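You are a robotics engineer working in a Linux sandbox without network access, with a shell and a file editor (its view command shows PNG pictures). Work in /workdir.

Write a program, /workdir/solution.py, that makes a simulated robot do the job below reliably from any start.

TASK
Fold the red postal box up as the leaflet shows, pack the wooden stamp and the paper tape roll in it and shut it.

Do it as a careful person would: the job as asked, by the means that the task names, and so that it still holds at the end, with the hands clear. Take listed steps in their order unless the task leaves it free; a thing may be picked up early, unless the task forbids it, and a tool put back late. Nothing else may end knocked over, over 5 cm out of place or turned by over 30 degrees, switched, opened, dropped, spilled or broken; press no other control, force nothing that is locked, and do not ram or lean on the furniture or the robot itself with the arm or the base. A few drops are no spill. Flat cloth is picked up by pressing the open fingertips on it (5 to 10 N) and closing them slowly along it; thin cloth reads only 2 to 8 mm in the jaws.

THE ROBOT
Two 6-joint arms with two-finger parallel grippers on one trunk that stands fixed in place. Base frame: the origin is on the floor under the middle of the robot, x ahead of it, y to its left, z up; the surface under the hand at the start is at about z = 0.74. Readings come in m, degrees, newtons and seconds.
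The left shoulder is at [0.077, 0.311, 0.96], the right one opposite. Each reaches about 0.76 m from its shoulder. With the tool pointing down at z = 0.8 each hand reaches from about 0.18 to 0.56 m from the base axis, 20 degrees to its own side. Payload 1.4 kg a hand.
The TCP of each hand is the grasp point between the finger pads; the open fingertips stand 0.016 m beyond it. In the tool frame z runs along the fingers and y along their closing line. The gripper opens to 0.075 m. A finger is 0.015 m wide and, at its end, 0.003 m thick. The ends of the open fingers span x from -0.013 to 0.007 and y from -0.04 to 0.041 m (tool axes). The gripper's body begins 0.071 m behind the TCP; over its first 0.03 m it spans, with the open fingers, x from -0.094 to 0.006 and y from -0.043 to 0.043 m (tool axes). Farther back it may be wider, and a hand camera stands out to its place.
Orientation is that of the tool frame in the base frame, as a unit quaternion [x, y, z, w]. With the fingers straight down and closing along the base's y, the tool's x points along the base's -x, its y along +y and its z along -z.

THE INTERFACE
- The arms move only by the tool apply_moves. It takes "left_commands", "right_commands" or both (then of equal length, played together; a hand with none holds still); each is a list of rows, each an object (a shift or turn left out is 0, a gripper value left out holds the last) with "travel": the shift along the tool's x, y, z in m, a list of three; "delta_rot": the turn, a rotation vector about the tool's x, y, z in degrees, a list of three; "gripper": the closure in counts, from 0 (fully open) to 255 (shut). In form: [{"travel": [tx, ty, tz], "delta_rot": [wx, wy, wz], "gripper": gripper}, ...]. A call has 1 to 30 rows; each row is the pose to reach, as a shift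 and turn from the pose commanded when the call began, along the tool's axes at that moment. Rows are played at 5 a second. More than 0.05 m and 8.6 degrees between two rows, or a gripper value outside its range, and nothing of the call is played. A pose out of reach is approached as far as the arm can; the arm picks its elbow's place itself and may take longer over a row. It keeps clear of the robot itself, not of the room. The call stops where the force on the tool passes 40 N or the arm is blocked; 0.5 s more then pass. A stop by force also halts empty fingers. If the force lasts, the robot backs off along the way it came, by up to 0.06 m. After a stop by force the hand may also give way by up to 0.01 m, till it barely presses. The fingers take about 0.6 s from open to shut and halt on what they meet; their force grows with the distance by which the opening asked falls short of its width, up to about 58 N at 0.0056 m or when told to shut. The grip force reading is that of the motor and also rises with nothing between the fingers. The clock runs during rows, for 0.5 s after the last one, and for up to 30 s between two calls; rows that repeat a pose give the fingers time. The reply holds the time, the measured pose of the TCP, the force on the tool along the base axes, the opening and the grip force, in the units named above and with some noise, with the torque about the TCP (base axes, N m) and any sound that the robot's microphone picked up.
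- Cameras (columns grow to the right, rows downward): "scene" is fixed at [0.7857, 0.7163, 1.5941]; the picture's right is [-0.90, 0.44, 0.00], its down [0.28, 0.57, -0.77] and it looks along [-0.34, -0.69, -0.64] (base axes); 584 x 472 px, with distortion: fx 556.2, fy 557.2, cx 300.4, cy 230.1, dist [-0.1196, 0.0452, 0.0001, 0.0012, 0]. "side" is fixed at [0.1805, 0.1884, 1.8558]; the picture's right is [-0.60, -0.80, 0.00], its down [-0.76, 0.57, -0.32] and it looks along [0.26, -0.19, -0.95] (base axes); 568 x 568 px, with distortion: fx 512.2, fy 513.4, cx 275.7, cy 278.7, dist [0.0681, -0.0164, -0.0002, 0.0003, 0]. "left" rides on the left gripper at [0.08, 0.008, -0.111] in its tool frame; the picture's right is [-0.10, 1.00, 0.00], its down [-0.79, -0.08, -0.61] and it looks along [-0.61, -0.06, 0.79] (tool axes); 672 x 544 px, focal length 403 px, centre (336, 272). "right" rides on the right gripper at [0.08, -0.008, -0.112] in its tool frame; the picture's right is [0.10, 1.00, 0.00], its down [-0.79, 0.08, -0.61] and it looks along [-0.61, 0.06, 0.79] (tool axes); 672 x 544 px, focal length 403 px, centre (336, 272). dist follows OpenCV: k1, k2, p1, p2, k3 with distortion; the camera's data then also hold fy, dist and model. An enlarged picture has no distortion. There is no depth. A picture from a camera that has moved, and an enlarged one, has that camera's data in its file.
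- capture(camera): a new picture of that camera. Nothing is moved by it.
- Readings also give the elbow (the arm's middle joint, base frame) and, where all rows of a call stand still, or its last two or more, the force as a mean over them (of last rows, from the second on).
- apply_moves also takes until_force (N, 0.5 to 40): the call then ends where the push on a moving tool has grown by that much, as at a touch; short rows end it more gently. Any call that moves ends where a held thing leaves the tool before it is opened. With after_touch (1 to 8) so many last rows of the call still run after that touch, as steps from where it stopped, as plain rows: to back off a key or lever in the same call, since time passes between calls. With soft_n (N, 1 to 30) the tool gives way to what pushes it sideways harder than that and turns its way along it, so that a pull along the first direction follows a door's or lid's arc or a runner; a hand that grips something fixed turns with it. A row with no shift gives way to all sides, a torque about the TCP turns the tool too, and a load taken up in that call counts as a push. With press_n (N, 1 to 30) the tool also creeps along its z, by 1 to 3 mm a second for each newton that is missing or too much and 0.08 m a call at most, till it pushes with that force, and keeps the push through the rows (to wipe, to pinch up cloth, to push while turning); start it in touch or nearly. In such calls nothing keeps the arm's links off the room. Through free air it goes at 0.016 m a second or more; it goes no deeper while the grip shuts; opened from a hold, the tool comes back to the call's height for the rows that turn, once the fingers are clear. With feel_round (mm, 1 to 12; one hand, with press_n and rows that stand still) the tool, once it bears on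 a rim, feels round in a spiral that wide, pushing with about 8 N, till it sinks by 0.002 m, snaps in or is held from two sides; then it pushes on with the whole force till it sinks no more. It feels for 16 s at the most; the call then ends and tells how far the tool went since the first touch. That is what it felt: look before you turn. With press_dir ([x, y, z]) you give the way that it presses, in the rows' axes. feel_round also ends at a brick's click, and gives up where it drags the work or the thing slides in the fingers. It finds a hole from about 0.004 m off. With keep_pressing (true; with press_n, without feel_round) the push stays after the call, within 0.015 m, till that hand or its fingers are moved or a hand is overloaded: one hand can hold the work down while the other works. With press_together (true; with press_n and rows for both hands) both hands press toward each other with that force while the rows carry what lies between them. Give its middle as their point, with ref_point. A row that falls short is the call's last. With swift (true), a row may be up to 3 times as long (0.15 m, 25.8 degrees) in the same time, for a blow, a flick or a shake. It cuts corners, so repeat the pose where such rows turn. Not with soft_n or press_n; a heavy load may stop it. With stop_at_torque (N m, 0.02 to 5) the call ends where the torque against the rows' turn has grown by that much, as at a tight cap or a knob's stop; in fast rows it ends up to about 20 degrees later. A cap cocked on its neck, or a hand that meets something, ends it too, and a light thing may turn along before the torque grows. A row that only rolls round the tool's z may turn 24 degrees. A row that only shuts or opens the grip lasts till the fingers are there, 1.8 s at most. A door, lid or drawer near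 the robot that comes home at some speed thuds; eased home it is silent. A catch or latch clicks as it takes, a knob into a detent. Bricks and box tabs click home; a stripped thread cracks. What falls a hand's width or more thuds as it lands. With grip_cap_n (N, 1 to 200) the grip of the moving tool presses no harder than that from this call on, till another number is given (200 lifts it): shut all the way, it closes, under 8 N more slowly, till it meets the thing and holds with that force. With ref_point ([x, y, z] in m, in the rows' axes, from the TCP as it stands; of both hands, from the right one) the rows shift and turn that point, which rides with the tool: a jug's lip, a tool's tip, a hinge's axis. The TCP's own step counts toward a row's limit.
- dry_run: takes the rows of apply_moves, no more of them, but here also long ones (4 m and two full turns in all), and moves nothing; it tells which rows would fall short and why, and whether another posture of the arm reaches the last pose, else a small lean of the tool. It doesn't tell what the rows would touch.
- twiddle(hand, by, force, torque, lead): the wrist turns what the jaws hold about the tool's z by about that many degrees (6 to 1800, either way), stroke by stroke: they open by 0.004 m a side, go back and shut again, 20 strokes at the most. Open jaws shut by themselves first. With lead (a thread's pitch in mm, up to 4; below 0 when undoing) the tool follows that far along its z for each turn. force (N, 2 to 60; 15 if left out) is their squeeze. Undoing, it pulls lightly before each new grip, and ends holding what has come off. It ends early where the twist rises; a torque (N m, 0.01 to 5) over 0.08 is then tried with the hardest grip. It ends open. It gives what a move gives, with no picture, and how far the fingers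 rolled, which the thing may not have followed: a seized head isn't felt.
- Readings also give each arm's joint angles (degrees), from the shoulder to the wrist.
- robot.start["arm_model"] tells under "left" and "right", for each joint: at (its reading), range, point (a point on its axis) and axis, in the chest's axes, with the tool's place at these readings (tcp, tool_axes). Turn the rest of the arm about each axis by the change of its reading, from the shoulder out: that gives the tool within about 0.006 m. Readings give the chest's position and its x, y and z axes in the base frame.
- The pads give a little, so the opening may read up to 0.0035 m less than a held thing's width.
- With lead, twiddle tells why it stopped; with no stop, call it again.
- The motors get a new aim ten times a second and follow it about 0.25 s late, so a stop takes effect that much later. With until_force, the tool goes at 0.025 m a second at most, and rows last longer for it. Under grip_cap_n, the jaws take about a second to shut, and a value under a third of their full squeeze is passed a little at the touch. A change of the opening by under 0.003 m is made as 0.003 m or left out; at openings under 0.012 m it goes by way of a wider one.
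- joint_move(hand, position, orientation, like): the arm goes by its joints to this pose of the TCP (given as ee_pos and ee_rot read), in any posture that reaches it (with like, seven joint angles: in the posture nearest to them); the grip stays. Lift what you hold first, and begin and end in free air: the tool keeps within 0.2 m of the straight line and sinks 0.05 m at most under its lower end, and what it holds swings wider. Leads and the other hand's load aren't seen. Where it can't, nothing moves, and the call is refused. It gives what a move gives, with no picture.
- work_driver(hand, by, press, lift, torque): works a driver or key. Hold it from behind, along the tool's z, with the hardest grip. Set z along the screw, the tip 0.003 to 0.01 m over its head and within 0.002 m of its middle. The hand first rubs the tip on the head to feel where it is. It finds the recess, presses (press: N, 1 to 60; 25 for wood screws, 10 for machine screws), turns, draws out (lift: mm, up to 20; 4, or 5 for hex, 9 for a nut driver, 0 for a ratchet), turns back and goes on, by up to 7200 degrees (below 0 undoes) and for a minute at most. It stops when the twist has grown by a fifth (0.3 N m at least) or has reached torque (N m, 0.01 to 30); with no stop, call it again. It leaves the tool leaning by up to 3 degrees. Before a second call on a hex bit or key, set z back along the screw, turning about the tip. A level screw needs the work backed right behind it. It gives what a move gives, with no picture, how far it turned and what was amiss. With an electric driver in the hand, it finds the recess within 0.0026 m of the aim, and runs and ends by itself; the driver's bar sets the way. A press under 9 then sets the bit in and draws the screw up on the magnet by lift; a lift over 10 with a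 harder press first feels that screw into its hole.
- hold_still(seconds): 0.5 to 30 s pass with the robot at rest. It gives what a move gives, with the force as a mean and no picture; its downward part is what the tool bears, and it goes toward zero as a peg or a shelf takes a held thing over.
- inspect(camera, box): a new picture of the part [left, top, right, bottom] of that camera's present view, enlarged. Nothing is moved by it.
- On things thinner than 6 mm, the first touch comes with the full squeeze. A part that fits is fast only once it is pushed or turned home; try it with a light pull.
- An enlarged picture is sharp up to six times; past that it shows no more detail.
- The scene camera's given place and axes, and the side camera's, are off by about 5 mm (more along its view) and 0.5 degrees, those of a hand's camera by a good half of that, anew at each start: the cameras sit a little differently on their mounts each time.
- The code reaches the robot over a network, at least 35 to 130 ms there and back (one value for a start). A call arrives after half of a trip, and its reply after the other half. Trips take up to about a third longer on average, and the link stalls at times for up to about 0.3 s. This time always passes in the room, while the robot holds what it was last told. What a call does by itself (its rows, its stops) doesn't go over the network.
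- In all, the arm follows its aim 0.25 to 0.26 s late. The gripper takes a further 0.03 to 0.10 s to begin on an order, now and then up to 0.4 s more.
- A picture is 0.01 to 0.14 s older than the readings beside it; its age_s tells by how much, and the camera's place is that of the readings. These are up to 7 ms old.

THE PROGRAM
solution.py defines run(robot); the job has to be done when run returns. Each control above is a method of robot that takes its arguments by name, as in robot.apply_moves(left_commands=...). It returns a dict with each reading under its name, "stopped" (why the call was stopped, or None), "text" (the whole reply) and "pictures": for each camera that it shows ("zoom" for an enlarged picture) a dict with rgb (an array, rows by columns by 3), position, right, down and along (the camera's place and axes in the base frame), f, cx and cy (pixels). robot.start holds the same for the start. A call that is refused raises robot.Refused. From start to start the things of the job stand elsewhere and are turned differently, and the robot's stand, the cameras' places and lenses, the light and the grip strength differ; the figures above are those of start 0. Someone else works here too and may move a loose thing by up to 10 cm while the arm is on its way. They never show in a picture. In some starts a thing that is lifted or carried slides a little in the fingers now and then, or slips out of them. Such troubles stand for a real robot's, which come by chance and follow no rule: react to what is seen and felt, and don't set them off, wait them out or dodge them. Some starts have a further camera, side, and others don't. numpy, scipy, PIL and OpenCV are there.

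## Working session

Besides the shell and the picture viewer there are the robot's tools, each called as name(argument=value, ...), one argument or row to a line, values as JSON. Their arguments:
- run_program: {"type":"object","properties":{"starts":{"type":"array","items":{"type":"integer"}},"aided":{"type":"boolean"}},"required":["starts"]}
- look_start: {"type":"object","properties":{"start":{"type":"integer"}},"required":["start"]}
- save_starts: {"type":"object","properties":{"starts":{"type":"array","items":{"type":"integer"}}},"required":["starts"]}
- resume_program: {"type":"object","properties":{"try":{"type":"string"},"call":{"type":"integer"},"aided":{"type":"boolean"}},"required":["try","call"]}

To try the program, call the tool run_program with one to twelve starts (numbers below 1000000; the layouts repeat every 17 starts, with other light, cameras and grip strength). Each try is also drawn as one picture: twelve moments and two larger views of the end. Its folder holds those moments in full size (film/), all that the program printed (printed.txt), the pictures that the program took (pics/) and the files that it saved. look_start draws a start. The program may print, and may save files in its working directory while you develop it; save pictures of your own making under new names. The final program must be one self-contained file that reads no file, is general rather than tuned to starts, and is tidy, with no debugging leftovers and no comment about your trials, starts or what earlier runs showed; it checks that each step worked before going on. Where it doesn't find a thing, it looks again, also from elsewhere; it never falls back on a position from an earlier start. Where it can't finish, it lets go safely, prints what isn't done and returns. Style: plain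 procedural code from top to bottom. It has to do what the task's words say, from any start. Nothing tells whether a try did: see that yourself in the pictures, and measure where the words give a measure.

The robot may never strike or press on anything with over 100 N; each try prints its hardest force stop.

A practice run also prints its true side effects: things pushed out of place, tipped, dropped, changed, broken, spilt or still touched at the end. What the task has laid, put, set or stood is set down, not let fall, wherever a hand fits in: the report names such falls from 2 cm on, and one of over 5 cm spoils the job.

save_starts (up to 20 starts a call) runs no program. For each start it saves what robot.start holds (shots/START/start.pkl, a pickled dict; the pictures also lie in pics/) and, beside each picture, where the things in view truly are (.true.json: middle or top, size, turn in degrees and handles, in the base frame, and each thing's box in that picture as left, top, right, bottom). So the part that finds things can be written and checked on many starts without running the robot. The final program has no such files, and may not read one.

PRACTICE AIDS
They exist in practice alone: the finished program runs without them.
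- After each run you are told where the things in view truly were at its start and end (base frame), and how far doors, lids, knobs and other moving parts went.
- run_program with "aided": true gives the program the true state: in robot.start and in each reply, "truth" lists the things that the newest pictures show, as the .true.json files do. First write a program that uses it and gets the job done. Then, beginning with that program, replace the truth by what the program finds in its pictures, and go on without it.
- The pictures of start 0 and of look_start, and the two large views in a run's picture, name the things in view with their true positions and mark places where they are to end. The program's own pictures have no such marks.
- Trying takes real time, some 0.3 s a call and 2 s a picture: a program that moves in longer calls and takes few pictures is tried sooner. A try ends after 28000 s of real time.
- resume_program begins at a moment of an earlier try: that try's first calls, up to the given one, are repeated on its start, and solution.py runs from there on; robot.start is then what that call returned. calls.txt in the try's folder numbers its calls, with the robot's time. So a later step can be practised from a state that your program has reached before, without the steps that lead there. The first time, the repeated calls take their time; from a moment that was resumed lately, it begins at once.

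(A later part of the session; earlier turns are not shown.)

```bash
cd /workdir; sed -n 330,625p dev/seq.py
```

```text
    unpress(o, 40)


def carry(to):
    tag("carry")
    G = side_grips(10, 8)
    take_sides(G)
    D = to @ inv(S["box"])
    move(**{h: D @ G[h] for h in HANDS}, step=0.012, ang=3, hold=3)
    S["box"] = to
    log(tline(), where("left"), where("right"))
    leave_sides()


def back_ear(h):
    o, s = OTHER[h], SIGN[h]
    name = h + " back ear"
    tag(name)
    H = B((-25, -s * 33, 2), lean(18, [0, s]), -heading(-s * 5))
    def at(a, clear=0):
        angles = {h + " side": 89, name: a}
        ahead = np.array([-np.sin(np.radians(a)), -s * np.cos(np.radians(a)), 0])
        p = spot(name, angles, (104, s * 108))
        T = touching(name, angles, B(p, lean(14, [0.6, -s]), -heading(s * 10)))
        return pose(-S["box"][:3, :3] @ ahead * clear / 1000) @ T
    first = S["angles"].get(name, 0) - 10
    reach_in({o: 255, h: 255}, **{o: raised(H, 75), h: raised(at(first, 14), 45)})
    move(**{o: raised(H, 8), h: at(first, 10)}, hold=1)
    pin(o, H, [0, 0, -18])
    move(**{h: [at(a) for a in np.arange(160, first, -7)[::-1]]}, hold=12)
    log(tline(), where(h))
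    move(**{h: [at(a) for a in range(140, 79, -12)] + [at(78, 3), raised(at(78, 3), 40)]})
    tag(name + " off", **{name: 86})
    unpress(o)
    log(tline())


def tip_back(top=72, slide=-65):
    tag("tip back")
    G = side_grips(42, 42)
    take_sides(G)
    def at(h, a):
        return pitched(G[h], -a, 69.2, slide * (a / top) ** 2)
    move(**{h: [at(h, a) for a in np.linspace(0, top, 13)[1:]] for h in HANDS}, push={h: [0, 0, -2] for h in HANDS}, hold=12)
    log(tline(), where("left"), where("right"))
    move(**{h: [at(h, a) for a in np.linspace(top, 0, 12)] for h in HANDS}, hold=2)
    tag("tip back off", back=35)
    leave_sides()
    log(tline())


def lid_holder(o, u, rise):
    """Pose of a fingertip on the lid when the lid and back wall are raised by so many degrees."""
    s = SIGN[o]
    p = spot("lid", dict(back=rise), (u, s * 22, 2.8))
    return B(p - [0, 0, 0.8], lean(27, [0.65, -s]), -heading(s * (50 if u > 190 else -5)))


def lid_panel(h, name):
    """Fold the flap or a wing: the other hand presses the lid down over this hand's finger, which then swings the panel over."""
    o, s = OTHER[h], SIGN[h]
    tag(name)
    is_flap, rise, rest = name == "flap", S["angles"]["back"], S["angles"][name]
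    top = 110 + 6 * (rest > 40) if is_flap else 148
    def edge(a):
        return (np.interp(a, [40, 90], [274, 281]), s * np.interp(a, [40, 90, 130], [62.7, 60.6, 55]), 0) if is_flap else (185, s * 116, 0)
    hold_at = 198 if is_flap else 185
    def at(a, back=0, out=0):
        angles = {"back": back, name: a}
        if is_flap:
            R = frame(lean(np.interp(a, [0, 90, 150], [52, 50, 40]), [0.35, -s]), BACK)
        else:
            R = frame(lean(np.interp(a, [20, 60, 100, 140], [48, 34, 27, 29]), [0.3, -s]), BACK)
        deep = np.interp(a, [40, 70, 120, 160], [22, 20, 13, 10] if is_flap else [21, 17, 14, 10])
        upper = np.sign(R[2, 1]) * (2.2 + deep / 6)
        c = spot(name, angles, edge(a)) - R @ [6.5, upper, 16 - deep]
        T = in_box(pose(c / 1000, R))
        if a > 100:
            T = touching(name, angles, T)
        return pose(S["box"][:3, :3] @ [0, s * out / 1000, 0]) @ T
    def tangent(a):
        c = np.radians(a)
        return np.array([-np.sin(c), 0, np.cos(c)]) if is_flap else np.array([0, -s * np.sin(c), np.cos(c)])
    first, low = (44, 9) if is_flap else (32, 15)
    first = max(first, rest - 18)
    wedge = at(first)
    wedge = raised(wedge, max(0, 3.5 - 1000 * skin(wedge)[:, 2].min()))
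    aside = pose(S["box"][:3, :3] @ [0, s * 0.035, 0.004]) @ wedge
    reach_in({o: 255, h: 255}, **{o: raised(lid_holder(o, hold_at, rise), 45), h: pose(S["box"][:3, :3] @ [0, s * 0.03, 0.06]) @ aside})
    move(**{o: [raised(lid_holder(o, hold_at, rise), 5)] + [lid_holder(o, hold_at, b) for b in np.linspace(rise, low, 5)], h: [aside] * 6}, hold=1)
    move(**{h: wedge}, step=0.01, hold=2)
    log(tline(), where(o), where(h))
    tag(name + " fold", back=0)
    move(**{o: lid_holder(o, hold_at, 0), h: wedge}, step=0.008, hold=3, push={o: [0, s * 2.5, -3], h: ramp([0, -s * 2.5, 2])})
    move(**{o: lid_holder(o, hold_at, 0), h: wedge}, push={o: ramp([1 + 2 * is_flap, s * 2, -20], [0, s * 2.5, -3]), h: ramp(4 * tangent(first) + [0, -s * 2, 0], [0, -s * 2.5, 2])}, hold=4)
    log(tline(), where(o), where(h))
    a, force = steer(h, name, at, tangent, first, top, 7 if is_flap else 5.5)
    move(**{h: at(min(a, top + 8))}, push={h: 0.75 * force * tangent(a)})
    call("hold_still", seconds=np.interp(a, [112, 124], [4, 0.5]) if is_flap else 8)
    log(tline(), where(h))
    out = 46 if is_flap else 74
    move(**{h: [at(a) for a in range(top - 10, out, -14)] + [backed(at(out), 50)]})
    tag(name + " off", **{name: 90})
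    move(**{o: goal(o)}, push={o: [0, 0, 0]}, hold=1)
    move(**{o: [lid_holder(o, hold_at, b) for b in np.linspace(0, rise + 8, 6)] + [raised(lid_holder(o, hold_at, rise + 8), 50)]})
    log(tline())


def shut(h="left"):
    """One finger hooks the lid and lays it over; its mate then tucks the flap in, with the other hand as a stop behind the box."""
    o, s = OTHER[h], SIGN[h]
    back, flap = S["angles"]["back"], S["angles"]["flap"]
    rise = back + S["angles"].get("lid", 0)
    tag("shut up")
    v = 40
    H = B((-66, -s * 66, 50), lean(27, [0.25, s]), heading(s * 145))
    def creases(a):
        upright = np.interp(a, [rise, min(max(100, rise + 30), max(150, rise + 3))], [back, 90])
        return dict(back=upright, lid=a - upright)
    def fork(p, tilt, side, op):
        R = turn([0, -1, 0], tilt) @ frame(lean(side, [0, -s]), [0, s, 0])
        return pad(p - 6.5 * R[:, 0], R[:, 2], R[:, 0], [-1, 0, 0], op)
    def hook(a, op=74):
        tilt, side = np.interp(a, [25, 60, 100, 155], [2, -3, -6, 2]), np.interp(a, [60, 120, 155], [46, 36, 33])
        if a < 96:
            deep = np.interp(a, [25, 60], [16, 24])
            return fork(spot("lid", creases(a), (245, s * np.interp(a, [25, 96], [22, v]), 0)) + deep * np.array([np.sin(np.radians(tilt)), -s * 0.5, -1]), tilt, side, op)
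        return fork(spot("lid", creases(a), (np.interp(a, [96, 155], [221, 208]), s * (v - 12), 0)), tilt, side, op)
    def tangent(a):
        c = np.radians(a)
        return np.array([-np.sin(c), 0, np.cos(c)])
    def tuck(a, f):
        on_lid, on_flap = spot("lid", creases(a), (208, s * (v - 12), 0)), spot("flap", dict(creases(a), flap=f), (269, s * (v - 12), 0))
        d = on_lid - on_flap
        return fork(on_lid, np.degrees(np.arctan2(d[2], d[0])), 33, np.linalg.norm(d)), counts(np.linalg.norm(d))
    start = shifted(hook(rise), (12 + max(0, 39 * np.cos(np.radians(rise + flap))), 0, 0))
    reach_in({o: 255, h: counts(74)}, **{o: raised(H, 50), h: raised(start, 75)})
    move(**{o: raised(H, 6), h: start}, hold=1)
    pin(o, H, [1, 0, -12])
    log(tline(), where(o), where(h))
    angles = np.arange(156, min(rise, 150), -4)[::-1]
    tag("shut over", **creases(156))
    move(**{h: [hook(a) for a in angles]}, push={h: [1.5 * tangent(a) for a in angles]}, hold=1)
    log(tline(), where(h), where(o))
    tag("shut stop")
    unpress(o, 30)
    log(tline(), where(h))
    R = turn([0, 1, 0], 8) @ frame(lean(42, [0, s]), [0, -s, 0])
    stop = B((86, s * 36, 5), R[:, 2], R[:, 0])
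    move(**{o: [shifted(goal(o), (0, -s * 90, 10)), shifted(stop, (18, -s * 200, 60)), shifted(stop, (18, -s * 60, 15)), shifted(stop, (12, 0, 10)), raised(stop, 5)]}, step=0.03)
    pin(o, stop, [0, 0, -12])
    log(tline(), where(h), where(o))
    tag("shut tuck")
    def fork_to(rows, force, hold=2):
        rows = [tuck(a, f) for a, f in rows]
        move(**{h: [T for T, _ in rows]}, grips={h: [g for _, g in rows]}, push={h: force}, hold=hold)
        log(force, tline(), where(h), lag(h, np.array(force, float)).round(1))
    fork_to([(157, f) for f in np.linspace(min(flap, 70) - 14, 78, 5)], [1.5, 0, -1.5])
    fork_to([(157, f) for f in np.linspace(78, 104, 4)], [3, 0, -1.5])
    tag("shut in", flap=99, **creases(166))
    fork_to([(a, 104 - (a - 157) / 2) for a in np.linspace(157, 167, 5)], [3, 0, -3])
    for down in (4.5, 6, 7.5):
        if lag(h)[2] > -0.5:
            break
        fork_to([(167, 99)], [3, 0, -down])
    tag("shut down", flap=85, **creases(180))
    def thumb(a, tilt, op):
        return fork(spot("lid", creases(a), (208, s * (v - 12), 0)), tilt, 33, op)
    spans = np.linspace(42, 47, 6)
    move(**{h: [thumb(167, tilt, op) for tilt, op in zip(np.linspace(20, -8, 6), spans)]}, grips={h: [counts(op) for op in spans]}, push={h: ramp([0.5, 0, -3], [2, 0, -3], 6)}, ang=8, hold=1)
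    log(tline(), where(h), where(o))
    move(**{h: [thumb(a, -8, 47) for a in np.linspace(168, 181, 8)]}, push={h: ramp([0, 0, -10], [0, 0, -3], 8)}, hold=10)
    log(tline(), where(h), where(o))
    unpress(h, 150)
    unpress(o, 100)
    log(tline())


def press_lid(h="left"):
    """Press home a lid whose flap is already in."""
    tag("press lid")
    def at(angles):
        return B(spot("lid", angles, (222, SIGN[h] * 8, 0)), lean(20, [0, -SIGN[h]]), BACK)
    reach_in({h: 255}, **{h: raised(at(S["angles"]), 35)})
    move(**{h: raised(at(S["angles"]), 4)})
    move(**{h: at(dict(back=90, lid=90))}, step=0.003, push={h: ramp([0, 0, -11], n=10)}, hold=14)
    log(tline(), where(h))
    unpress(h)


def outward(h, p):
    return unit((np.asarray(p, float) - ARM[h]["point"][0]) * [1, 1, 0])


def drag(to):
    """Slide the flat blank to this place, held lightly by its side edges between the two hands."""
    tag("drag")
    D = to @ inv(S["box"])
    G = {}
    for h, s in SIGN.items():
        for u, ahead in itertools.product((35, 10, 55), (0, 12, 24, -10)):
            G[h] = B((u, s * 130.6, 0.5), lean(np.hypot(ahead, 17), [ahead, -s * 17]), BACK)
            if all(reaches(h, T, 8) and off_bench(h, solve(h, T, SEED)[0]) > 0.03 for T in (G[h], raised(G[h], 50), D @ G[h])):
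                break
    def wide(h, out, up):
        return shifted(G[h], (0, SIGN[h] * out, up))
    def squeeze(*forces):
        return {h: [[0, -SIGN[h] * inward, -down] for inward, down in forces] for h in HANDS}
    reach_in({h: 255 for h in HANDS}, **{h: wide(h, 9, 50) for h in HANDS})
    move(**{h: wide(h, 9, 5) for h in HANDS}, hold=1)
    move(**{h: wide(h, 8, 0) for h in HANDS}, step=0.002, push=squeeze((0, 0), (0, 0), (0, 0), (0, 1), (0, 2), (0, 3)), hold=4)
    move(**G, step=0.003, push=squeeze((1, 3), (2, 3), (3, 3), (4, 3), (5, 3), (6, 2.5), (6, 2), (6, 1.6)), hold=7)
    log(tline(), where("left"), where("right"))
    box, ends = S["box"], {h: D @ G[h] for h in HANDS}
    parts = np.linspace(0, 1, max(steps_between(G[h], ends[h], 0.01, 2.5) for h in HANDS) + 1)[1:]
    path = [blend(box, to, t) @ inv(box) for t in parts]
    move(**{h: [T @ G[h] for T in path] for h in HANDS}, push={h: [box[:3, :3].T @ T[:3, :3] @ box[:3, :3] @ [0, -SIGN[h] * 6, -1.6] for T in path] for h in HANDS}, hold=3)
    S["box"], G = to, ends
    extra = {h: np.zeros(3) for h in HANDS}
    for _ in range(3):
        log(tline(), where("left"), where("right"))
        behind = {h: np.array([lag(h)[0], (lag("left")[1] + lag("right")[1]) / 2, 0]) for h in HANDS}
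        if np.abs(list(behind.values())).max() < 4:
            break
        extra = {h: np.clip(extra[h] + 0.12 * behind[h], -6, 6) for h in HANDS}
        move(**G, push={h: extra[h] + [0, -SIGN[h] * 6, -1.6] for h in HANDS}, hold=3)
    G = {h: shifted(G[h], lag(h) * [-1, 0, 0]) for h in HANDS}
    move(**G, push=squeeze((4, 0), (2, 0), (0, 0)), hold=2)
    move(**{h: [wide(h, 8, 4), wide(h, 12, 50)] for h in HANDS})


def yaw_of(T):
    return np.degrees(np.arctan2(T[1, 0], T[0, 0]))


def grasp(h, name, to):
    """Tool poses to take this thing where it lies and to set it down at another place, and its width in the jaws."""
    at, yaw = S["things"][name]
    out, there = outward(h, at), outward(h, to)
    poses = np.array(list(panel_poses(S["angles"]).values()))[EDGE_PANEL]
    rim = cKDTree(np.einsum("nij,nj->ni", poses[:, :3, :2], EDGE[:, 1:3]) + poses[:, :3, 3])
    def upon(p, ahead, tilt):
        return tool(p + [0, 0, 0.005] + (0.01 * np.tan(np.radians(tilt)) - 0.003) * ahead, lean(tilt, ahead), -ahead)
    options = []
    for turned, tilt in itertools.product(range(0, 360, 90 if name == "stamp" else 15), (0, 12, 24, 36)):
        ahead, width = heading(yaw + turned), 44 if name == "tape" else 54 if turned % 180 else 42
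        G = upon(at, ahead, tilt)
        tight = max(0, 8 - 1000 * rim.query(skin(G, 75))[0].min())
        if ahead @ out > -0.2:
            options.append((tilt + 0.15 * np.degrees(np.arccos(np.clip(ahead @ out, -1, 1))) + 0.5 * width + 8 * tight, G, upon(to, there, tilt), width))
    for _, G, P, width in sorted(options, key=lambda o: o[0]):
        if all(reaches(h, T) for T in (G, raised(G, 70), P, raised(P, 70))):
            return G, P, width
    raise Failed(f"the {name} is out of reach")


def shift_thing(name, to, over):
    """Take the stamp or the tape, carry it so many millimetres high and set it down at this place."""
    tag("take")
    h = "left" if S["things"][name][0][1] > S["box"][1, 3] else "right"
    G, P, width = grasp(h, name, to)
    stand_off({h: raised(G, 85), OTHER[h]: park_pose(OTHER[h])})
    for height in (70, 30, 30):
        was = S["things"].pop(name)[0]
        note_things(picture(h), camera(h), 0.65)
        need(name in S["things"], f"the {name} is not under the hand")
        G, P, width = grasp(h, name, to)
        if np.linalg.norm(S["things"][name][0] - was) > 0.012 or height > 30 and goal(h)[:3, 0] @ G[:3, 0] < 0.9:
            move(**{h: raised(goal(h), max(1, 1000 * (G[2, 3] + 0.07 - goal(h)[2, 3])))})
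            move(**{h: raised(G, 70)}, hold=1)
        elif height == 30:
            break
        move(**{h: raised(G, 30)}, hold=1)
    move(**{h: G}, hold=2)
    grip(h, 255, 20)
    log(width, where(h), S["r"][h + "_grip_force"])
    def held():
        return abs(S["r"][h + "_opening"] * 1000 - width) < 7
    del S["things"][name]
    need(held(), f"the {name} is not in the jaws")
    tag("set down")
    S["holding"] = True
    high = raised(P, over)
    move(**{h: [raised(G, 12), blend(raised(G, over), high, 0.2), high] if over < 20 or tip_of(G)[1] * SIGN[h] > 0.17 else [raised(G, over), high]}, hold=1)
    need(held(), f"the {name} has slipped")
    move(**{h: [raised(P, 8), P]}, step=0.012, hold=1)
    move(**{h: P}, push={h: [0, 0, -2.5]}, hold=2)
    S["holding"] = False
    log(where(h))
    grip(h, counts(min(75, width + 16)), 200)
    move(**{h: raised(P, 80)}, hold=1)
    note_things(picture(h), camera(h), 0.6)
```

```bash
cd /workdir; cat dev/track.py; cat dev/model.py
```

```text
from ctl import *
import itertools
from scipy.spatial import cKDTree


def owner_map():
    """Which panel each half millimetre of the flat blank belongs to."""
    img = np.full((1000, 600), -1, np.int16)
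    for i, n in enumerate(NAMES):
        cv2.fillPoly(img, [np.round((PANELS[n][3][:, ::-1] * 2000 + [300, 400]) * 8).astype(np.int32)], i, cv2.LINE_8, 3)
    return img


def rides_on(panel, crease):
    return panel is not None and (panel == crease or rides_on(PANELS[panel][0], crease))


LOCKED = {"front": 89, "top": 90, "inner": 90, "left side": 89, "right side": 89, "left front ear": 90, "right front ear": 90}
OWNER = owner_map()
RIDES = np.array([[rides_on(n, k) for k in NAMES] for n in NAMES])
EDGE, EDGE_CUT = RIM[::2], ~JOINED[::2]
EDGE_PANEL = EDGE[:, 0].astype(int)


def first_hit(poses, eye, rays):
    """For rays from the eye (box frame): at how many ray lengths they first meet the card, and on which panel."""
    e = np.einsum("kji,kj->ki", poses[:, :3, :3], eye - poses[:, :3, 3])[:, None]
    d = rays @ poses[:, :3, :3]
    t = (HALF + HALF * np.sign(e[..., 2] - HALF) - e[..., 2]) / np.where(np.abs(d[..., 2]) < 1e-9, 1e-9, d[..., 2])
    cell = np.clip((e[..., :2] + t[..., None] * d[..., :2]) * 2000 + [400.5, 300.5], 0, [999, 599]).astype(int)
    t[(OWNER[cell[..., 0], cell[..., 1]] != np.arange(len(NAMES))[:, None]) | (t < 0)] = np.inf
    return t.min(0), t.argmin(0)


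def edges_in_view(angles, eye):
    """Edge points that an eye (box frame) sees: panel, place, way along, and whether red ends there or only its shade changes."""
    poses = np.array(list(panel_poses(angles).values()))
    P = poses[EDGE_PANEL]
    normal, out = P[:, :3, 2], np.einsum("nij,nj->ni", P[:, :3, :2], EDGE[:, 3:5])
    mid = np.einsum("nij,nj->ni", P[:, :3, :2], EDGE[:, 1:3]) + P[:, :3, 3] + HALF * normal
    face = normal * np.sign(((eye - mid) * normal).sum(1))[:, None]
    place = mid + HALF * face
    t, behind = first_hit(poses, eye, place + 0.002 * out - eye)
    rim_shows = EDGE_CUT & (((eye - place) * out).sum(1) > 0.3 * np.linalg.norm(eye - place, axis=1))
    red_ends = np.isinf(t) | rim_shows
    keep = (t > 0.988) & (red_ends | (np.abs((normal * poses[behind, :3, 2]).sum(1)) < 0.85))
    return EDGE_PANEL[keep], place[keep], np.cross(face, out)[keep], red_ends[keep]


def make_view(pic, camera):
    """A picture with its camera's pose, and its slopes of redness and of shade at three degrees of blur."""
    red, grey = redness(pic["rgb"])
    level = np.percentile(red[red > 0.25], 50) if (red > 0.25).any() else 0.5
    maps = np.dstack([np.clip(red / level, 0, 1), np.log(pic["rgb"][..., 0] + np.float32(12)) * 2]).astype(np.float32)
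    free = cv2.erode(cv2.copyMakeBorder(1 - grey[2:-2, 2:-2], 2, 2, 2, 2, cv2.BORDER_CONSTANT), np.ones((3, 3))).astype(np.float32)
    slopes = {}
    for blur in (1, 2, 4):
        soft = cv2.GaussianBlur(maps * free[..., None], (0, 0), blur) / (cv2.GaussianBlur(free, (0, 0), blur)[..., None] + 1e-4)
        slopes[blur] = np.dstack([cv2.Sobel(soft, cv2.CV_32F, dx, 1 - dx) for dx in (1, 0)]) * free[..., None] * np.float32(np.hypot(blur, 1) * 0.31)
    cover = cv2.resize(np.clip(maps[..., 0] * 3 - 1.3, -1, 1) * free, None, fx=0.5, fy=0.5, interpolation=cv2.INTER_AREA)
    return dict(pic=pic, to_cam=inv(camera), eye=camera[:3, 3], slopes=slopes, free=free, cover=cover)


def edge_pixels(view, box, angles):
    """The visible edge points, with their pixels and the outward direction in the picture."""
    panel, place, along, red_ends = edges_in_view(angles, apply(inv(box), view["eye"]))
    T = view["to_cam"] @ box
    px = project(view["pic"], apply(T, place))
    step = project(view["pic"], apply(T, place + 0.006 * along)) - px
    length = np.linalg.norm(step, axis=1)
    out = np.c_[-step[:, 1], step[:, 0]] / (length[:, None] + 1e-9)
    i, j = cKDTree(px).query_pairs(9, output_type="ndarray").T
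    d, turned = px[i] - px[j], (out[i] * out[j]).sum(1)
    across = (d * out[i]).sum(1)
    same = ((turned > 0.8) | (turned < -0.8) & ~(red_ends[i] | red_ends[j])) * np.exp(-(across / 3) ** 2) \
        * np.clip(1 - np.sqrt(np.abs((d * d).sum(1) - across ** 2)) / np.clip(np.maximum(length[i], length[j]), 6, 9), 0, 1)
    crowd = 1 + np.bincount(np.r_[i, j], np.r_[same, same], len(px))
    return dict(panel=panel, place=place, px=px, out=out, red_ends=red_ends, weight=np.where(red_ends, 1, 0.5) / crowd)


def edge_strength(view, edges, px, blur):
    """How much the picture at these pixels looks like the edges expected there."""
    g = look_up(view["slopes"][blur], px)
    nx, ny = edges["out"].T
    return np.where(edges["red_ends"], -(g[..., 0] * nx + g[..., 2] * ny), np.abs(g[..., 1] * nx + g[..., 3] * ny))


def edge_score(view, edges, px, blur):
    return (np.clip(edge_strength(view, edges, px, blur), -0.2, 0.7) - 0.15 * look_up(view["free"], px)) @ edges["weight"]


def area_score(view, box, angles):
    """Red less other pixels inside the box's outline."""
    mask = np.zeros(view["cover"].shape, np.uint8)
    for n, T in panel_poses(angles).items():
        corners = np.c_[PANELS[n][3], np.full(len(PANELS[n][3]), HALF)]
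        cv2.fillPoly(mask, [(project(view["pic"], apply(view["to_cam"] @ box @ T, corners)) * 4 - 2).astype(np.int32)], 1, cv2.LINE_8, 3)
    return view["cover"][mask > 0].sum()


def match(views, box, angles, blur=2):
    return sum(edge_score(v, e, e["px"], blur) + area_score(v, box, angles) / 50 for v in views for e in [edge_pixels(v, box, angles)])


def nudged(box, x, y, yaw):
    return box @ pose([x, y, 0], rot([0, 0, yaw]))


def search_place(views, box, angles, step, n, blur):
    """The best of a grid of shifts and turns of the box."""
    grid = np.mgrid[-n:n + 1, -n:n + 1, -n:n + 1].reshape(3, -1).T * [step, step, step * 7]
    c, s = np.cos(grid[:, 2:]), np.sin(grid[:, 2:])
    score = 0
    for v in views:
        e = {k: a[::3] for k, a in edge_pixels(v, box, angles).items()}
        x, y, z = e["place"].T
        moved = np.stack([c * x - s * y + grid[:, :1], s * x + c * y + grid[:, 1:2], 0 * c + z], -1)
        score = score + edge_score(v, e, project(v["pic"], apply(v["to_cam"] @ box, moved)), blur)
    return nudged(box, *grid[np.argmax(score)])


def refine(views, box, angles, loose, reaches=(7, 5, 3, 3)):
    """Fit the box's place and its creases to the nearest edges; a crease is taken to be off by so many degrees as loose tells."""
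    angles = {n: angles.get(n, 0.0) for n in NAMES[1:]}
    start = np.radians(list(angles.values()))
    prior = 1 / np.r_[0.05, 0.05, 0.5, np.radians([loose.get(n, 0.5) for n in angles])] ** 2
    for reach in reaches:
        poses = panel_poses(angles)
        hinge = np.array([apply(poses[n], PANELS[n][1]) for n in angles])
        axis = np.array([poses[n][:3, :3] @ PANELS[n][2] for n in angles])
        rows, gaps, weights = [], [], []
        for v in views:
            e = edge_pixels(v, box, angles)
            s = np.arange(-reach, reach + 0.1, 0.5)[:, None]
            strength = edge_strength(v, e, e["px"] + s[..., None] * e["out"], 1)
            k = np.argmax(strength * np.exp(-0.5 * (s / reach) ** 2), 0).clip(1, len(s) - 2)
            a, b, c = (strength[k + j, np.arange(len(k))] for j in (-1, 0, 1))
            gaps.append(s[k, 0] + 0.25 * np.clip((a - c) / np.minimum(a - 2 * b + c, -1e-6), -2, 2))
            weights.append(e["weight"] ** 2 * np.clip(b * 4 - 0.4, 0, 1))
            X = e["place"]
            moves = np.concatenate([np.stack([0 * X + [1, 0, 0], 0 * X + [0, 1, 0], np.cross([0, 0, 1], X)], 1),
                                    np.cross(axis, X[:, None] - hinge) * RIDES[e["panel"], 1:, None]], 1)
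            shifted = project(v["pic"], apply(v["to_cam"] @ box, X[:, None] + 1e-5 * moves))
            rows.append(((shifted - e["px"][:, None]) * e["out"][:, None]).sum(2) / 1e-5)
        J, gap, weight = np.vstack(rows), np.concatenate(gaps), np.concatenate(weights)
        so_far, x = np.r_[0, 0, 0, np.radians(list(angles.values())) - start], np.zeros(J.shape[1])
        for _ in range(4):
            w = weight / (1 + ((gap - J @ x) / (reach / 4)) ** 2) / reach
            x = np.linalg.solve(J.T @ (J * w[:, None]) + np.diag(prior), J.T @ (w * gap) - prior * so_far)
        box = nudged(box, *x[:3])
        angles = {n: a + np.degrees(d) for (n, a), d in zip(angles.items(), x[3:])}
    return box, angles


def agreement(views, box, angles):
    """The share of the expected red edges that the pictures show."""
    found = total = 0
    for v in views:
        e = edge_pixels(v, box, angles)
        w = e["weight"] * e["red_ends"] * look_up(v["free"], e["px"])
        found, total = found + w @ (edge_strength(v, e, e["px"], 2) > 0.2), total + w.sum()
    return found / (total + 1)


def scan(views, box, angles, names):
    """Try each of these creases over its whole range in turn."""
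    guess = angles
    for n in [n for n in names if n != "top"] * min(2, len(names)):
        tries = [dict(angles, **{n: a}) for a in np.arange(-30 if "ear" in n else 0, 118, 3.0)]
        angles = max(tries, key=lambda a: match(views, box, a) - 0.1 * min(abs(a[n] - guess[n]), 25))
    return angles


def held_fast(angles):
    """The creases, with those set exactly that the locked front wall fixes."""
    return dict(angles, **LOCKED) if angles["front"] > 80 else angles


def track(views, box, before, hoped):
    """The box's place and creases after a step that was to bring some creases to the hoped angles, and how well they fit."""
    results = []
    for share, names in [(1, ()), (1, hoped), (0.55, hoped), (0, hoped)][:4 if "inner" in hoped or "lid" in hoped else 2 if hoped else 1]:
        angles = dict(before, **{n: before[n] + share * (a - before[n]) for n, a in hoped.items()})
        at = search_place(views, search_place(views, box, angles, 0.006, 6, 4), angles, 0.002, 3, 2)
        angles = held_fast(scan(views, at, angles, names))
        loose = {n: 0.1 if LOCKED.get(n) == a else 3 if n in hoped else 1 if abs(a) > 8 else 0.1 for n, a in angles.items()}
        at, angles = refine(views, at, angles, loose)
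        results.append((match(views, at, angles, 1) + 4 * (not names), at, held_fast(angles)))
    _, box, angles = max(results, key=lambda r: r[0])
    return box, angles, agreement(views, box, angles)


def search_widely(views, box, angles):
    starts = [nudged(box, x, y, 6 * yaw) for x, y, yaw in itertools.product((-0.07, 0, 0.07), repeat=3)]
    return max((search_place(views, T, angles, 0.006, 6, 4) for T in starts), key=lambda T: match(views, T, angles, 4))


def level_view(img, pic, camera, xs, ys, z):
    """The values of a picture on a level grid."""
    X, Y = np.meshgrid(xs, ys, indexing="ij")
    C = apply(inv(camera), np.stack([X, Y, 0 * X + z], -1))
    return look_up(img, np.where(C[..., 2:] > 0.02, project(pic, C), -9))


def place(x, y, yaw=0):
    return pose([x, y, TABLE], turn([0, 0, 1], yaw))


def blank_in(shots):
    """Where the flat blank lies in these (picture, camera pose) pairs, and a score that is 1 at best."""
    xs, ys = np.arange(-0.1, 1.1, 0.005), np.arange(-0.7, 0.7, 0.005)
    plan = sum(level_view(red_map(pic["rgb"], 1), pic, camera, xs, ys, TABLE) for pic, camera in shots).clip(-1, 1)
    found = []
    for yaw in range(-90, 91, 2):
        kernel = np.zeros((151, 151), np.float32)
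        np.add.at(kernel, tuple(np.round(apply(place(0, 0, yaw), PROBES)[:, :2] / 0.005 + 75).astype(int).T), PROBE_SIGN / len(PROBES))
        _, score, _, (j, i) = cv2.minMaxLoc(cv2.filter2D(plan, -1, kernel, borderType=cv2.BORDER_CONSTANT))
        found.append((score, xs[i], ys[j], yaw))
    return place(*max(found)[1:]), max(found)[0]


def marks(name, yaw):
    """Weights (1 mm cells) that favour the green of this thing's top and are against green beside it."""
    pts = np.mgrid[-28:29, -28:29].reshape(2, -1).T
    along, across = (pts @ turn([0, 0, 1], yaw)[:2, :2]).T
    if name == "stamp":
        half_width = np.interp(across, [-18.6, -18.5, -11.6, -11.5, -4.6, -4.5, 2.4, 2.5, 14.5], [-1, 1.6, 1.6, 11.5, 5, 8.5, 3, 5.5, -0.1])
        green = np.abs(along) <= half_width
        bare = ~green & (np.abs(along) < 26) & (np.abs(across) < 21)
    else:
        r = np.hypot(along, across)
        green, bare = (r > 17.5) & (r < 22), (r < 16) | (r > 23) & (r < 25)
    return (green / green.sum() - (3 if name == "stamp" else 1.5) * bare / bare.sum()).reshape(57, 57).astype(np.float32)


def things_in(pic, camera):
    """The stamp and the tape as this picture shows them: name -> score, place, turn of the long side."""
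    f = cv2.GaussianBlur(pic["rgb"].astype(np.float32), (0, 0), 0.7)
    green = np.clip(((f[..., 1] - f[..., 0]) / (f[..., 1] + 15) - 0.02) * 9, 0, 1) * (f[..., 1] > f[..., 2])
    xs, ys = np.arange(0.14, 0.68, 0.004), np.arange(-0.62, 0.62, 0.004)
    lumps = cv2.blur(level_view(green, pic, camera, xs, ys, TABLE + 0.018), (9, 9))
    found, steps = {}, np.arange(-55, 56) / 1000
    for _ in range(5):
        _, amount, _, (j, i) = cv2.minMaxLoc(lumps)
        if amount < 0.08:
            break
        cv2.circle(lumps, (j, i), 9, 0, -1)
        patch = level_view(green, pic, camera, xs[i] + steps, ys[j] + steps, TABLE + 0.018)
        def fit(name, yaw):
            _, score, _, (b, a) = cv2.minMaxLoc(cv2.matchTemplate(patch, marks(name, yaw), cv2.TM_CCORR))
            return score, name, xs[i] + steps[a + 28], ys[j] + steps[b + 28], yaw
        rough = max(fit("stamp", yaw) for yaw in range(0, 360, 15))[-1]
        score, name, x, y, yaw = max([fit("stamp", rough + d) for d in range(-10, 11, 2)] + [fit("tape", 0)])
        if score > found.get(name, [0.4])[0]:
            found[name] = score, np.array([x, y, TABLE]), yaw
    return found


def note_things(pic, seen_from, least):
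    """Remember where this picture shows the stamp and the tape clearly enough."""
    S["things"].update({name: (at, yaw) for name, (score, at, yaw) in things_in(pic, seen_from).items() if score > least})
import cv2
import numpy as np
from kin import *

HALF = 0.0014


def blank():
    """Panels of the blank, lying flat: name -> parent, hinge point, hinge axis, outline (mm; x to the lid, y to the left)."""
    def both(half):
        return half + [(x, -y) for x, y in half[::-1]]
    panels = {
        "base": (None, (0, 0), (0, 1), both([(-68.6, 81.6), (69.6, 81.6)])),
        "front": ("base", (-68.6, 0), (0, 1), both([(-116, 82.4), (-75, 82.4), (-68.6, 81.2)])),
        "top": ("front", (-116, 0), (0, 1), both([(-124, 78.1), (-116, 78.3)])),
        "inner": ("top", (-124, 0), (0, 1), both([(-168.4, 26.5), (-171.2, 29), (-171.2, 60), (-168.4, 62.5), (-168.4, 75.3), (-124, 78.1)])),
        "back": ("base", (69.6, 0), (0, -1), both([(69.6, 81), (116.8, 81)])),
        "lid": ("back", (116.8, 0), (0, -1), both([(116.8, 77.2), (244.5, 77.2)])),
        "flap": ("lid", (244.5, 0), (0, -1), both([(244.5, 71.6), (283.2, 60)])),
    }
    for h, s in (("left", 1), ("right", -1)):
        def own(pts):
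            return [(x, s * y) for x, y in pts[::s]]
        panels[h + " side"] = ("base", (0, s * 81.6), (s, 0), own([(-66, 128.4), (66, 128.4), (66, 81.6), (-66, 81.6)]))
        panels[h + " front ear"] = (h + " side", (-65.7, 0), (0, 1), own([(-124.5, 116.4), (-105, 126.6), (-66, 126.6), (-66, 84), (-124.5, 84)]))
        panels[h + " back ear"] = (h + " side", (65.7, 0), (0, -1), own([(66, 126.6), (101, 126.6), (120.5, 116.4), (120.5, 84), (66, 84)]))
        panels[h + " wing"] = ("lid", (0, s * 76.5), (s, 0), own([(122.8, 76.5), (124.4, 84), (129.5, 92), (138, 100), (150, 107.7), (166, 116), (222, 116), (236.8, 76.5)]))
    return {n: (p, np.array([*o, 0]) / 1000 + [0, 0, HALF], np.array([*a, 0.0]), np.array(pts) / 1000) for n, (p, o, a, pts) in panels.items()}


PANELS = blank()
NAMES = list(PANELS)
SLOTS = [np.array([(-64.5, a), (-59.8, a), (-59.8, b), (-64.5, b)]) / 1000 for a, b in ((26.6, 63), (-63, -26.6))]


def panel_poses(angles):
    """Where each panel's flat place has gone, in the box's frame, with the creases at these angles (degrees)."""
    poses = {}
    for n, (parent, origin, axis, _) in PANELS.items():
        R = turn(axis, angles.get(n, 0.0))
        poses[n] = poses[parent] @ pose(origin - R @ origin, R) if parent else np.eye(4)
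    return poses


def inside(poly, pts):
    a, b = poly, np.roll(poly, -1, 0)
    x, y = pts[:, :1], pts[:, 1:2]
    dy = np.where(b[:, 1] == a[:, 1], 1e-12, b[:, 1] - a[:, 1])
    return (((a[:, 1] > y) != (b[:, 1] > y)) & (x < a[:, 0] + (y - a[:, 1]) * (b[:, 0] - a[:, 0]) / dy)).sum(1) % 2 == 1


def rim_samples(spacing=0.003):
    """Points along the cut edges of the blank: panel number, flat place, outward normal."""
    rows = []
    for i, n in enumerate(NAMES):
        for poly in [PANELS[n][3]] + (SLOTS if n == "base" else []):
            for a, b in zip(poly, np.roll(poly, -1, 0)):
                k = max(1, int(np.linalg.norm(b - a) / spacing))
                d = unit(b - a)
                rows += [(i, *(a + (b - a) * (j + 0.5) / k), -d[1], d[0]) for j in range(k)]
    rows = np.array(rows)
    beyond = rows[:, 1:3] + 0.0007 * rows[:, 3:5]
    joined = np.any([inside(PANELS[n][3], beyond) for n in NAMES], 0) & ~np.any([inside(s, beyond) for s in SLOTS], 0)
    return rows, joined


RIM, JOINED = rim_samples()


def camera_pose(pic):
    return pose(pic["position"], Rotation.from_matrix(np.column_stack([pic["right"], pic["down"], pic["along"]])).as_matrix())


def project(pic, pts):
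    """Pixels of points given in the camera's frame."""
    z = np.maximum(pts[..., 2], 1e-3)
    x, y = pts[..., 0] / z, pts[..., 1] / z
    if "dist" in pic:
        k1, k2, p1, p2, k3 = pic["dist"]
        r2 = np.minimum(x * x + y * y, 1.0)
        g = 1 + r2 * (k1 + r2 * (k2 + r2 * k3))
        x, y = x * g + 2 * p1 * x * y + p2 * (r2 + 2 * x * x), y * g + p1 * (r2 + 2 * y * y) + 2 * p2 * x * y
    return np.stack([pic["f"] * x + pic["cx"] - 0.5, pic.get("fy", pic["f"]) * y + pic["cy"] - 0.5], -1)


def sample(img, px):
    return cv2.remap(img, px[..., 0].astype(np.float32), px[..., 1].astype(np.float32), cv2.INTER_LINEAR, borderMode=cv2.BORDER_REPLICATE)


def redness(rgb):
    """About 1 on the red card, 0 elsewhere; and a mask of the dark grey robot."""
    f = cv2.GaussianBlur(rgb.astype(np.float32), (0, 0), 0.6)
    r, g, b = f[..., 0], f[..., 1], f[..., 2]
    red = np.clip(((r - g) - (g - b)) / (r + 25), -0.2, 0.7)
    grey = ((r - g) < 0.25 * r + 3) & (f.max(2) < 110) & ((r - b) < 25)
    grey = cv2.dilate(cv2.morphologyEx(grey.astype(np.uint8), cv2.MORPH_OPEN, np.ones((9, 9))), np.ones((5, 5)))
    return red, grey


def flat_probes():
    """Points on the flat blank (weight 1) and round about it (weight -1)."""
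    pts = np.mgrid[-0.2:0.32:0.011, -0.16:0.161:0.01].reshape(2, -1).T
    on = np.any([inside(PANELS[n][3], pts) for n in NAMES], 0)
    near = np.linalg.norm(pts[:, None] - RIM[~JOINED, 1:3], axis=2).min(1) < 0.03
    return np.c_[pts, np.full(len(pts), 2 * HALF)][near], np.where(on, 1.0, -1.0)[near]


PROBES, PROBE_SIGN = flat_probes()


def look_up(img, px):
    """The picture's values at these pixels; 0 outside it."""
    flat = px.reshape(-1, px.shape[-2], 2).astype(np.float32)
    return cv2.remap(img, flat[..., 0], flat[..., 1], cv2.INTER_LINEAR).reshape(px.shape[:-1] + img.shape[2:])


def red_map(rgb, blur):
    """1 on red card, -1 on anything else but the robot."""
    red, grey = redness(rgb)
    return cv2.GaussianBlur(np.where(grey > 0, 0, np.clip((red - 0.25) * 8, -1, 1)).astype(np.float32), (0, 0), blur)


def aim_at_flat(pic, box_in_cam):
    """The blank's pose in the picture, when the camera may be turned by some degrees from where it is thought."""
    seen = red_map(pic["rgb"], 4)
    grid = np.mgrid[-3:4, -3:4, -2:3].reshape(3, -1).T
    for step in (0.05, 0.017):
        turns = Rotation.from_rotvec(grid * step).as_matrix()
        score = look_up(seen, project(pic, apply(box_in_cam, PROBES) @ turns.transpose(0, 2, 1))) @ PROBE_SIGN
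        box_in_cam = pose(R=turns[np.argmax(score - np.abs(grid).sum(1))]) @ box_in_cam
    return box_in_cam


def fit_flat(pic, box_in_cam, reaches=(24, 16, 10, 6, 4, 4), sigma=(0.02, 0.1)):
    red, grey = redness(pic["rgb"])
    rim = RIM[~JOINED]
    P = np.c_[rim[:, 1:3], np.full(len(rim), 2 * HALF)]
    N = np.c_[rim[:, 3:5], np.zeros(len(rim))]
    T, T0 = box_in_cam.copy(), box_in_cam
    H, W = red.shape
    for reach in reaches:
        C = apply(T, P)
        px = project(pic, C)
        tang = project(pic, apply(T, P + 1e-4 * np.cross([0, 0, 1], N))) - px
        out = project(pic, apply(T, P + 1e-4 * N)) - px
        n = np.c_[tang[:, 1], -tang[:, 0]]
        n *= (np.sign((n * out).sum(1)) / (np.linalg.norm(n, axis=1) + 1e-12))[:, None]
        s = np.arange(-reach - 3, reach + 3.01, 0.5)
        line = px[:, None] + s[None, :, None] * n[:, None]
        v = sample(red, line)
        bad = (sample(grey.astype(np.float32), line) > 0) | (line[..., 0] < 1) | (line[..., 1] < 1) | (line[..., 0] > W - 2) | (line[..., 1] > H - 2)
        d = np.zeros_like(v)
        d[:, 3:-3] = v[:, :-6] - v[:, 6:]
        d[cv2.dilate(bad.astype(np.uint8), np.ones((1, 9))) > 0] = 0
        k = np.argmax(d * np.exp(-0.5 * (s / reach) ** 2), 1).clip(1, len(s) - 2)
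        i = np.arange(len(k))
        a, b, c = d[i, k - 1], d[i, k], d[i, k + 1]
        off = s[k] + 0.25 * np.clip((a - c) / np.minimum(a - 2 * b + c, -1e-6), -1, 1)
        ok = (b > 0.18) & (C[:, 2] > 0.03) & ~bad[:, len(s) // 2]
        target = px + off[:, None] * n
        if ok.sum() < 8:
            return T, 0, 9
        for _ in range(4):
            C = apply(T, P[ok])
            p0 = project(pic, C)
            res = ((target[ok] - p0) * n[ok]).sum(1)
            mid = np.array([0, 0, 0.15])
            J = np.stack([((project(pic, C + 1e-5 * (e if j < 3 else np.cross(e, C - mid))) - p0) * n[ok]).sum(1) / 1e-5
                          for j, e in enumerate(np.r_[np.eye(3), np.eye(3)])], 1)
            w = 1 / (1 + (res / (reach / 5)) ** 2) / (reach / 3) ** 2
            D = T @ inv(T0)
            prior = np.diag(np.repeat(1 / np.array(sigma) ** 2, 3))
            x = np.r_[apply(D, mid) - mid, rotvec(D[:3, :3])]
            dx = np.linalg.solve(J.T @ (J * w[:, None]) + prior, J.T @ (w * res) - prior @ x)
            R = rot(dx[3:])
            T = pose(mid - R @ mid + dx[:3], R) @ T
    return T, int(ok.sum()), float(np.median(np.abs(res)))


def draw(pic, T, angles={}, pts=None, img=None, col=(0, 255, 255)):
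    im = np.ascontiguousarray(pic["rgb"][..., ::-1]) if img is None else img
    poses = panel_poses(angles)
    for n in NAMES:
        for poly in [PANELS[n][3]] + (SLOTS if n == "base" else []):
            for a, b in zip(poly, np.roll(poly, -1, 0)):
                C = apply(T @ poses[n], [[*a, 2 * HALF], [*b, 2 * HALF]])
                if C[:, 2].min() > 0.02:
                    p = (project(pic, C) * 8).round().astype(int)
                    cv2.line(im, tuple(map(int, p[0])), tuple(map(int, p[1])), col, 1, cv2.LINE_AA, 3)
    if pts is not None:
        for p in pts: cv2.circle(im, tuple(int(x) for x in (p * 8).round()), 10, (255, 0, 0), -1, cv2.LINE_AA, 3)
    return im
```

```bash
cd /workdir; cat dev/kin.py; cat runs/056_start33/log.txt | cut -c1-220 | head -80; cat lint.py
```

```text
import numpy as np
from scipy.spatial.transform import Rotation

HANDS = ("left", "right")
JOINTS = [0, 1, 3, 4, 5, 6]
ARM = {}


def unit(v):
    v = np.asarray(v, float)
    return v / np.linalg.norm(v)


def rot(vec):
    x, y, z = vec
    a = (x * x + y * y + z * z) ** 0.5
    if a < 1e-12:
        return np.eye(3)
    k = np.array([[0, -z, y], [z, 0, -x], [-y, x, 0]]) / a
    return np.eye(3) + np.sin(a) * k + (1 - np.cos(a)) * (k @ k)


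def turn(axis, degrees):
    return rot(unit(axis) * np.radians(degrees))


def rotvec(R):
    w = np.array([R[2, 1] - R[1, 2], R[0, 2] - R[2, 0], R[1, 0] - R[0, 1]]) / 2
    s, c = np.linalg.norm(w), (np.trace(R) - 1) / 2
    if s < 1e-4:
        return w if c > 0 else Rotation.from_matrix(R).as_rotvec()
    return w * np.arctan2(s, c) / s


def pose(p=(0, 0, 0), R=None):
    T = np.eye(4)
    T[:3, 3] = p
    if R is not None:
        T[:3, :3] = R
    return T


def inv(T):
    return pose(-T[:3, :3].T @ T[:3, 3], T[:3, :3].T)


def apply(T, pts):
    return np.asarray(pts, float) @ T[:3, :3].T + T[:3, 3]


def load_arms(start):
    chest = np.round(start["chest position"], 3)
    for h in HANDS:
        m = start["arm_model"][h]
        axes = Rotation.from_matrix(np.array(m["tool_axes"]).T).as_matrix()
        ARM[h] = dict(at=np.radians(m["at"])[JOINTS], range=np.radians(m["range"])[JOINTS],
                      point=np.array(m["point"])[JOINTS] + chest,
                      axis=np.array([unit(m["axis"][j]) for j in JOINTS]),
                      tool=pose(np.array(m["tcp"]) + chest, axes))


def forward(h, q):
    """Tool pose, joint points and joint axes at joint angles q."""
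    arm = ARM[h]
    R, p = np.eye(3), np.zeros(3)
    points, axes = np.empty((6, 3)), np.empty((6, 3))
    for j in range(6):
        points[j], axes[j] = R @ arm["point"][j] + p, R @ arm["axis"][j]
        R = R @ rot(arm["axis"][j] * (q[j] - arm["at"][j]))
        p = points[j] - R @ arm["point"][j]
    return pose(p, R) @ arm["tool"], points, axes


def jacobian(T, points, axes):
    return np.vstack([np.cross(axes, T[:3, 3] - points).T, axes.T])


def inverse(h, T, q, steps=30, shift=0):
    """Joint angles for tool pose T, found from q, and by how much (m) they miss it."""
    q = np.array(q, float)
    lo, hi = ARM[h]["range"].T + shift
    lo[2] = max(lo[2], 0.2)
    w = np.array([1, 1, 1, 0.2, 0.2, 0.2])
    for _ in range(steps):
        F, points, axes = forward(h, q)
        e = np.r_[T[:3, 3] - F[:3, 3], rotvec(T[:3, :3] @ F[:3, :3].T)] * w
        if np.linalg.norm(e) < 1e-5:
            break
        J = jacobian(F, points, axes) * w[:, None]
        dq = np.linalg.solve(J.T @ J + 1e-5 * np.eye(6), J.T @ e)
        q = np.clip(q + dq * min(1, 0.5 / (np.abs(dq).max() + 1e-9)), lo, hi)
    return q, np.linalg.norm(e)


def read_pose(r, h):
    return pose(r[h + "_ee_pos"], Rotation.from_quat(r[h + "_ee_rot"]).as_matrix())


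def read_joints(r, h):
    return np.radians(r[h + "_joint angles"])[JOINTS]


def frame(z, x):
    """Orientation with its z along z and its x as near to x as it can be."""
    z = unit(z)
    x = unit(np.asarray(x, float) - z * np.dot(x, z))
    return np.column_stack([x, np.cross(z, x), z])


def blend(A, B, t):
    return pose(A[:3, 3] + t * (B[:3, 3] - A[:3, 3]), rot(t * rotvec(B[:3, :3] @ A[:3, :3].T)) @ A[:3, :3])
[0] STEP lay_out
[4] blank 0.8908 [ 0.375 -0.125] -36
[23] cal 0.873 8
[26] seek stamp {'stamp': (array([0.348, 0.112, 0.74 ]), 2), 'tape': (array([ 0.322, -0.372,  0.74 ]), 0)}
[26] aside stamp [0.348 0.112 0.74 ] [0.33 0.22 0.74]
[33] 42 l tip [-177.   176.2    0.9] lag [-3.3 -0.1 -4.1] F [-0.9 -0.6  1.5] op 0.0416 15.9
[36] l tip [-258.1  246.5    1.6] lag [-1.3 -1.4 -3.4] F [ 0.1 -0.2  4.6] op 0.0416
[40] DO drag
[45] box=0.356,-0.151,-33,t0 l tip [24.5 96.   3. ] lag [-10.5 -34.6   2.5] F [-1.1  0.7  0.5] op 0.0 r tip [  49.9 -105.9    7.1] lag [14.9 24.7  6.6] F [-0.4 -0.7  0.3] op 0.0
[46]  l tip [ 30.4 103.7   6.4] lag [ -4.6 -26.9   5.9] F [ 0.9 -1.  -1.6] op 0.0 r tip [  37.5 -102.4    6.6] lag [ 2.5 28.2  6.1] F [-2.6 -0.9  0.4] op 0.0
[47]  l tip [ 32.4 103.9   7.1] lag [ -2.6 -26.7   6.6] F [-0.8 -0.1 -2.7] op 0.0 r tip [  37.1 -102.5    6. ] lag [ 2.1 28.1  5.5] F [-0.8 -0.4  0.6] op 0.0
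[53] low fit 0.07188
[55] low fit 0.04233
[55] LOOK fit 0.29 box 0.312,-0.137,-34.0  t=85 ERR -46.6,-0.3,1.8 
[55] ABORT the box cannot be made out
[55] GAVE UP the box cannot be made out
import sys,builtins,dis,types,importlib
sys.path.insert(0,'dev'); sys.path.insert(0,'.')
def codes(c):
    yield c
    for k in c.co_consts:
        if isinstance(k,types.CodeType): yield from codes(k)
used=set(); defined={}
for m in sys.argv[1:]:
    M=importlib.import_module(m)
    for c in codes(compile(open(M.__file__).read(),m,'exec')):
        for i in dis.get_instructions(c):
            if i.opname in('LOAD_GLOBAL','LOAD_NAME'):
                used.add(i.argval)
                if not hasattr(M,i.argval) and not hasattr(builtins,i.argval): print('undefined',m,c.co_name,i.argval)
            if i.opname=='STORE_NAME' and c.co_name=='<module>': defined[i.argval]=m
print('unused',[n for n in defined if n not in used])
```

```bash
cd /workdir; ls runs/056_start33 runs/056_start33/film runs/056_start33/pics; cat runs/056_start33/calls.txt | cut -c1-160 | sed -n 36,60p
```

```text
runs/056_start33:
calls.txt
film
film.png
log.txt
pics
printed.txt
see_055.pkl
solution.py
st

runs/056_start33/film:
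00_0s.png
01_10s.png
02_16s.png
03_29s.png
04_34s.png
05_46s.png
06_52s.png
07_64s.png
08_71s.png
09_82s.png
10_101s.png
11_123s.png

runs/056_start33/pics:
000_left.json
000_left.png
000_right.json
000_right.png
000_scene.json
000_scene.png
000_side.json
000_side.png
003_scene.json
003_scene.png
004_side.json
004_side.png
008_left.json
008_left.png
010_left.json
010_left.png
013_left.json
013_left.png
015_left.json
015_left.png
019_right.json
019_right.png
022_right.json
022_right.png
025_right.json
025_right.png
027_right.json
027_right.png
031_left.json
031_left.png
032_right.json
032_right.png
035_left.json
035_left.png
037_left.json
037_left.png
049_left.json
049_left.png
065_left.json
065_left.png
066_right.json
066_right.png
067_left.json
067_left.png
069_right.json
069_right.png
36 58.0 s apply_moves
37 58.9 s apply_moves
38 60.3 s hold_still
39 61.9 s apply_moves
40 61.9 s capture
41 64.2 s apply_moves
42 65.4 s apply_moves
43 66.8 s apply_moves
44 68.8 s apply_moves
45 71.3 s apply_moves
46 76.6 s apply_moves
47 78.0 s apply_moves
48 79.2 s apply_moves
49 80.5 s apply_moves
50 81.7 s apply_moves
51 85.3 s apply_moves
52 85.4 s capture
53 85.5 s capture
54 100.7 s capture
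55 100.8 s capture
56 118.9 s apply_moves
57 122.7 s apply_moves
```

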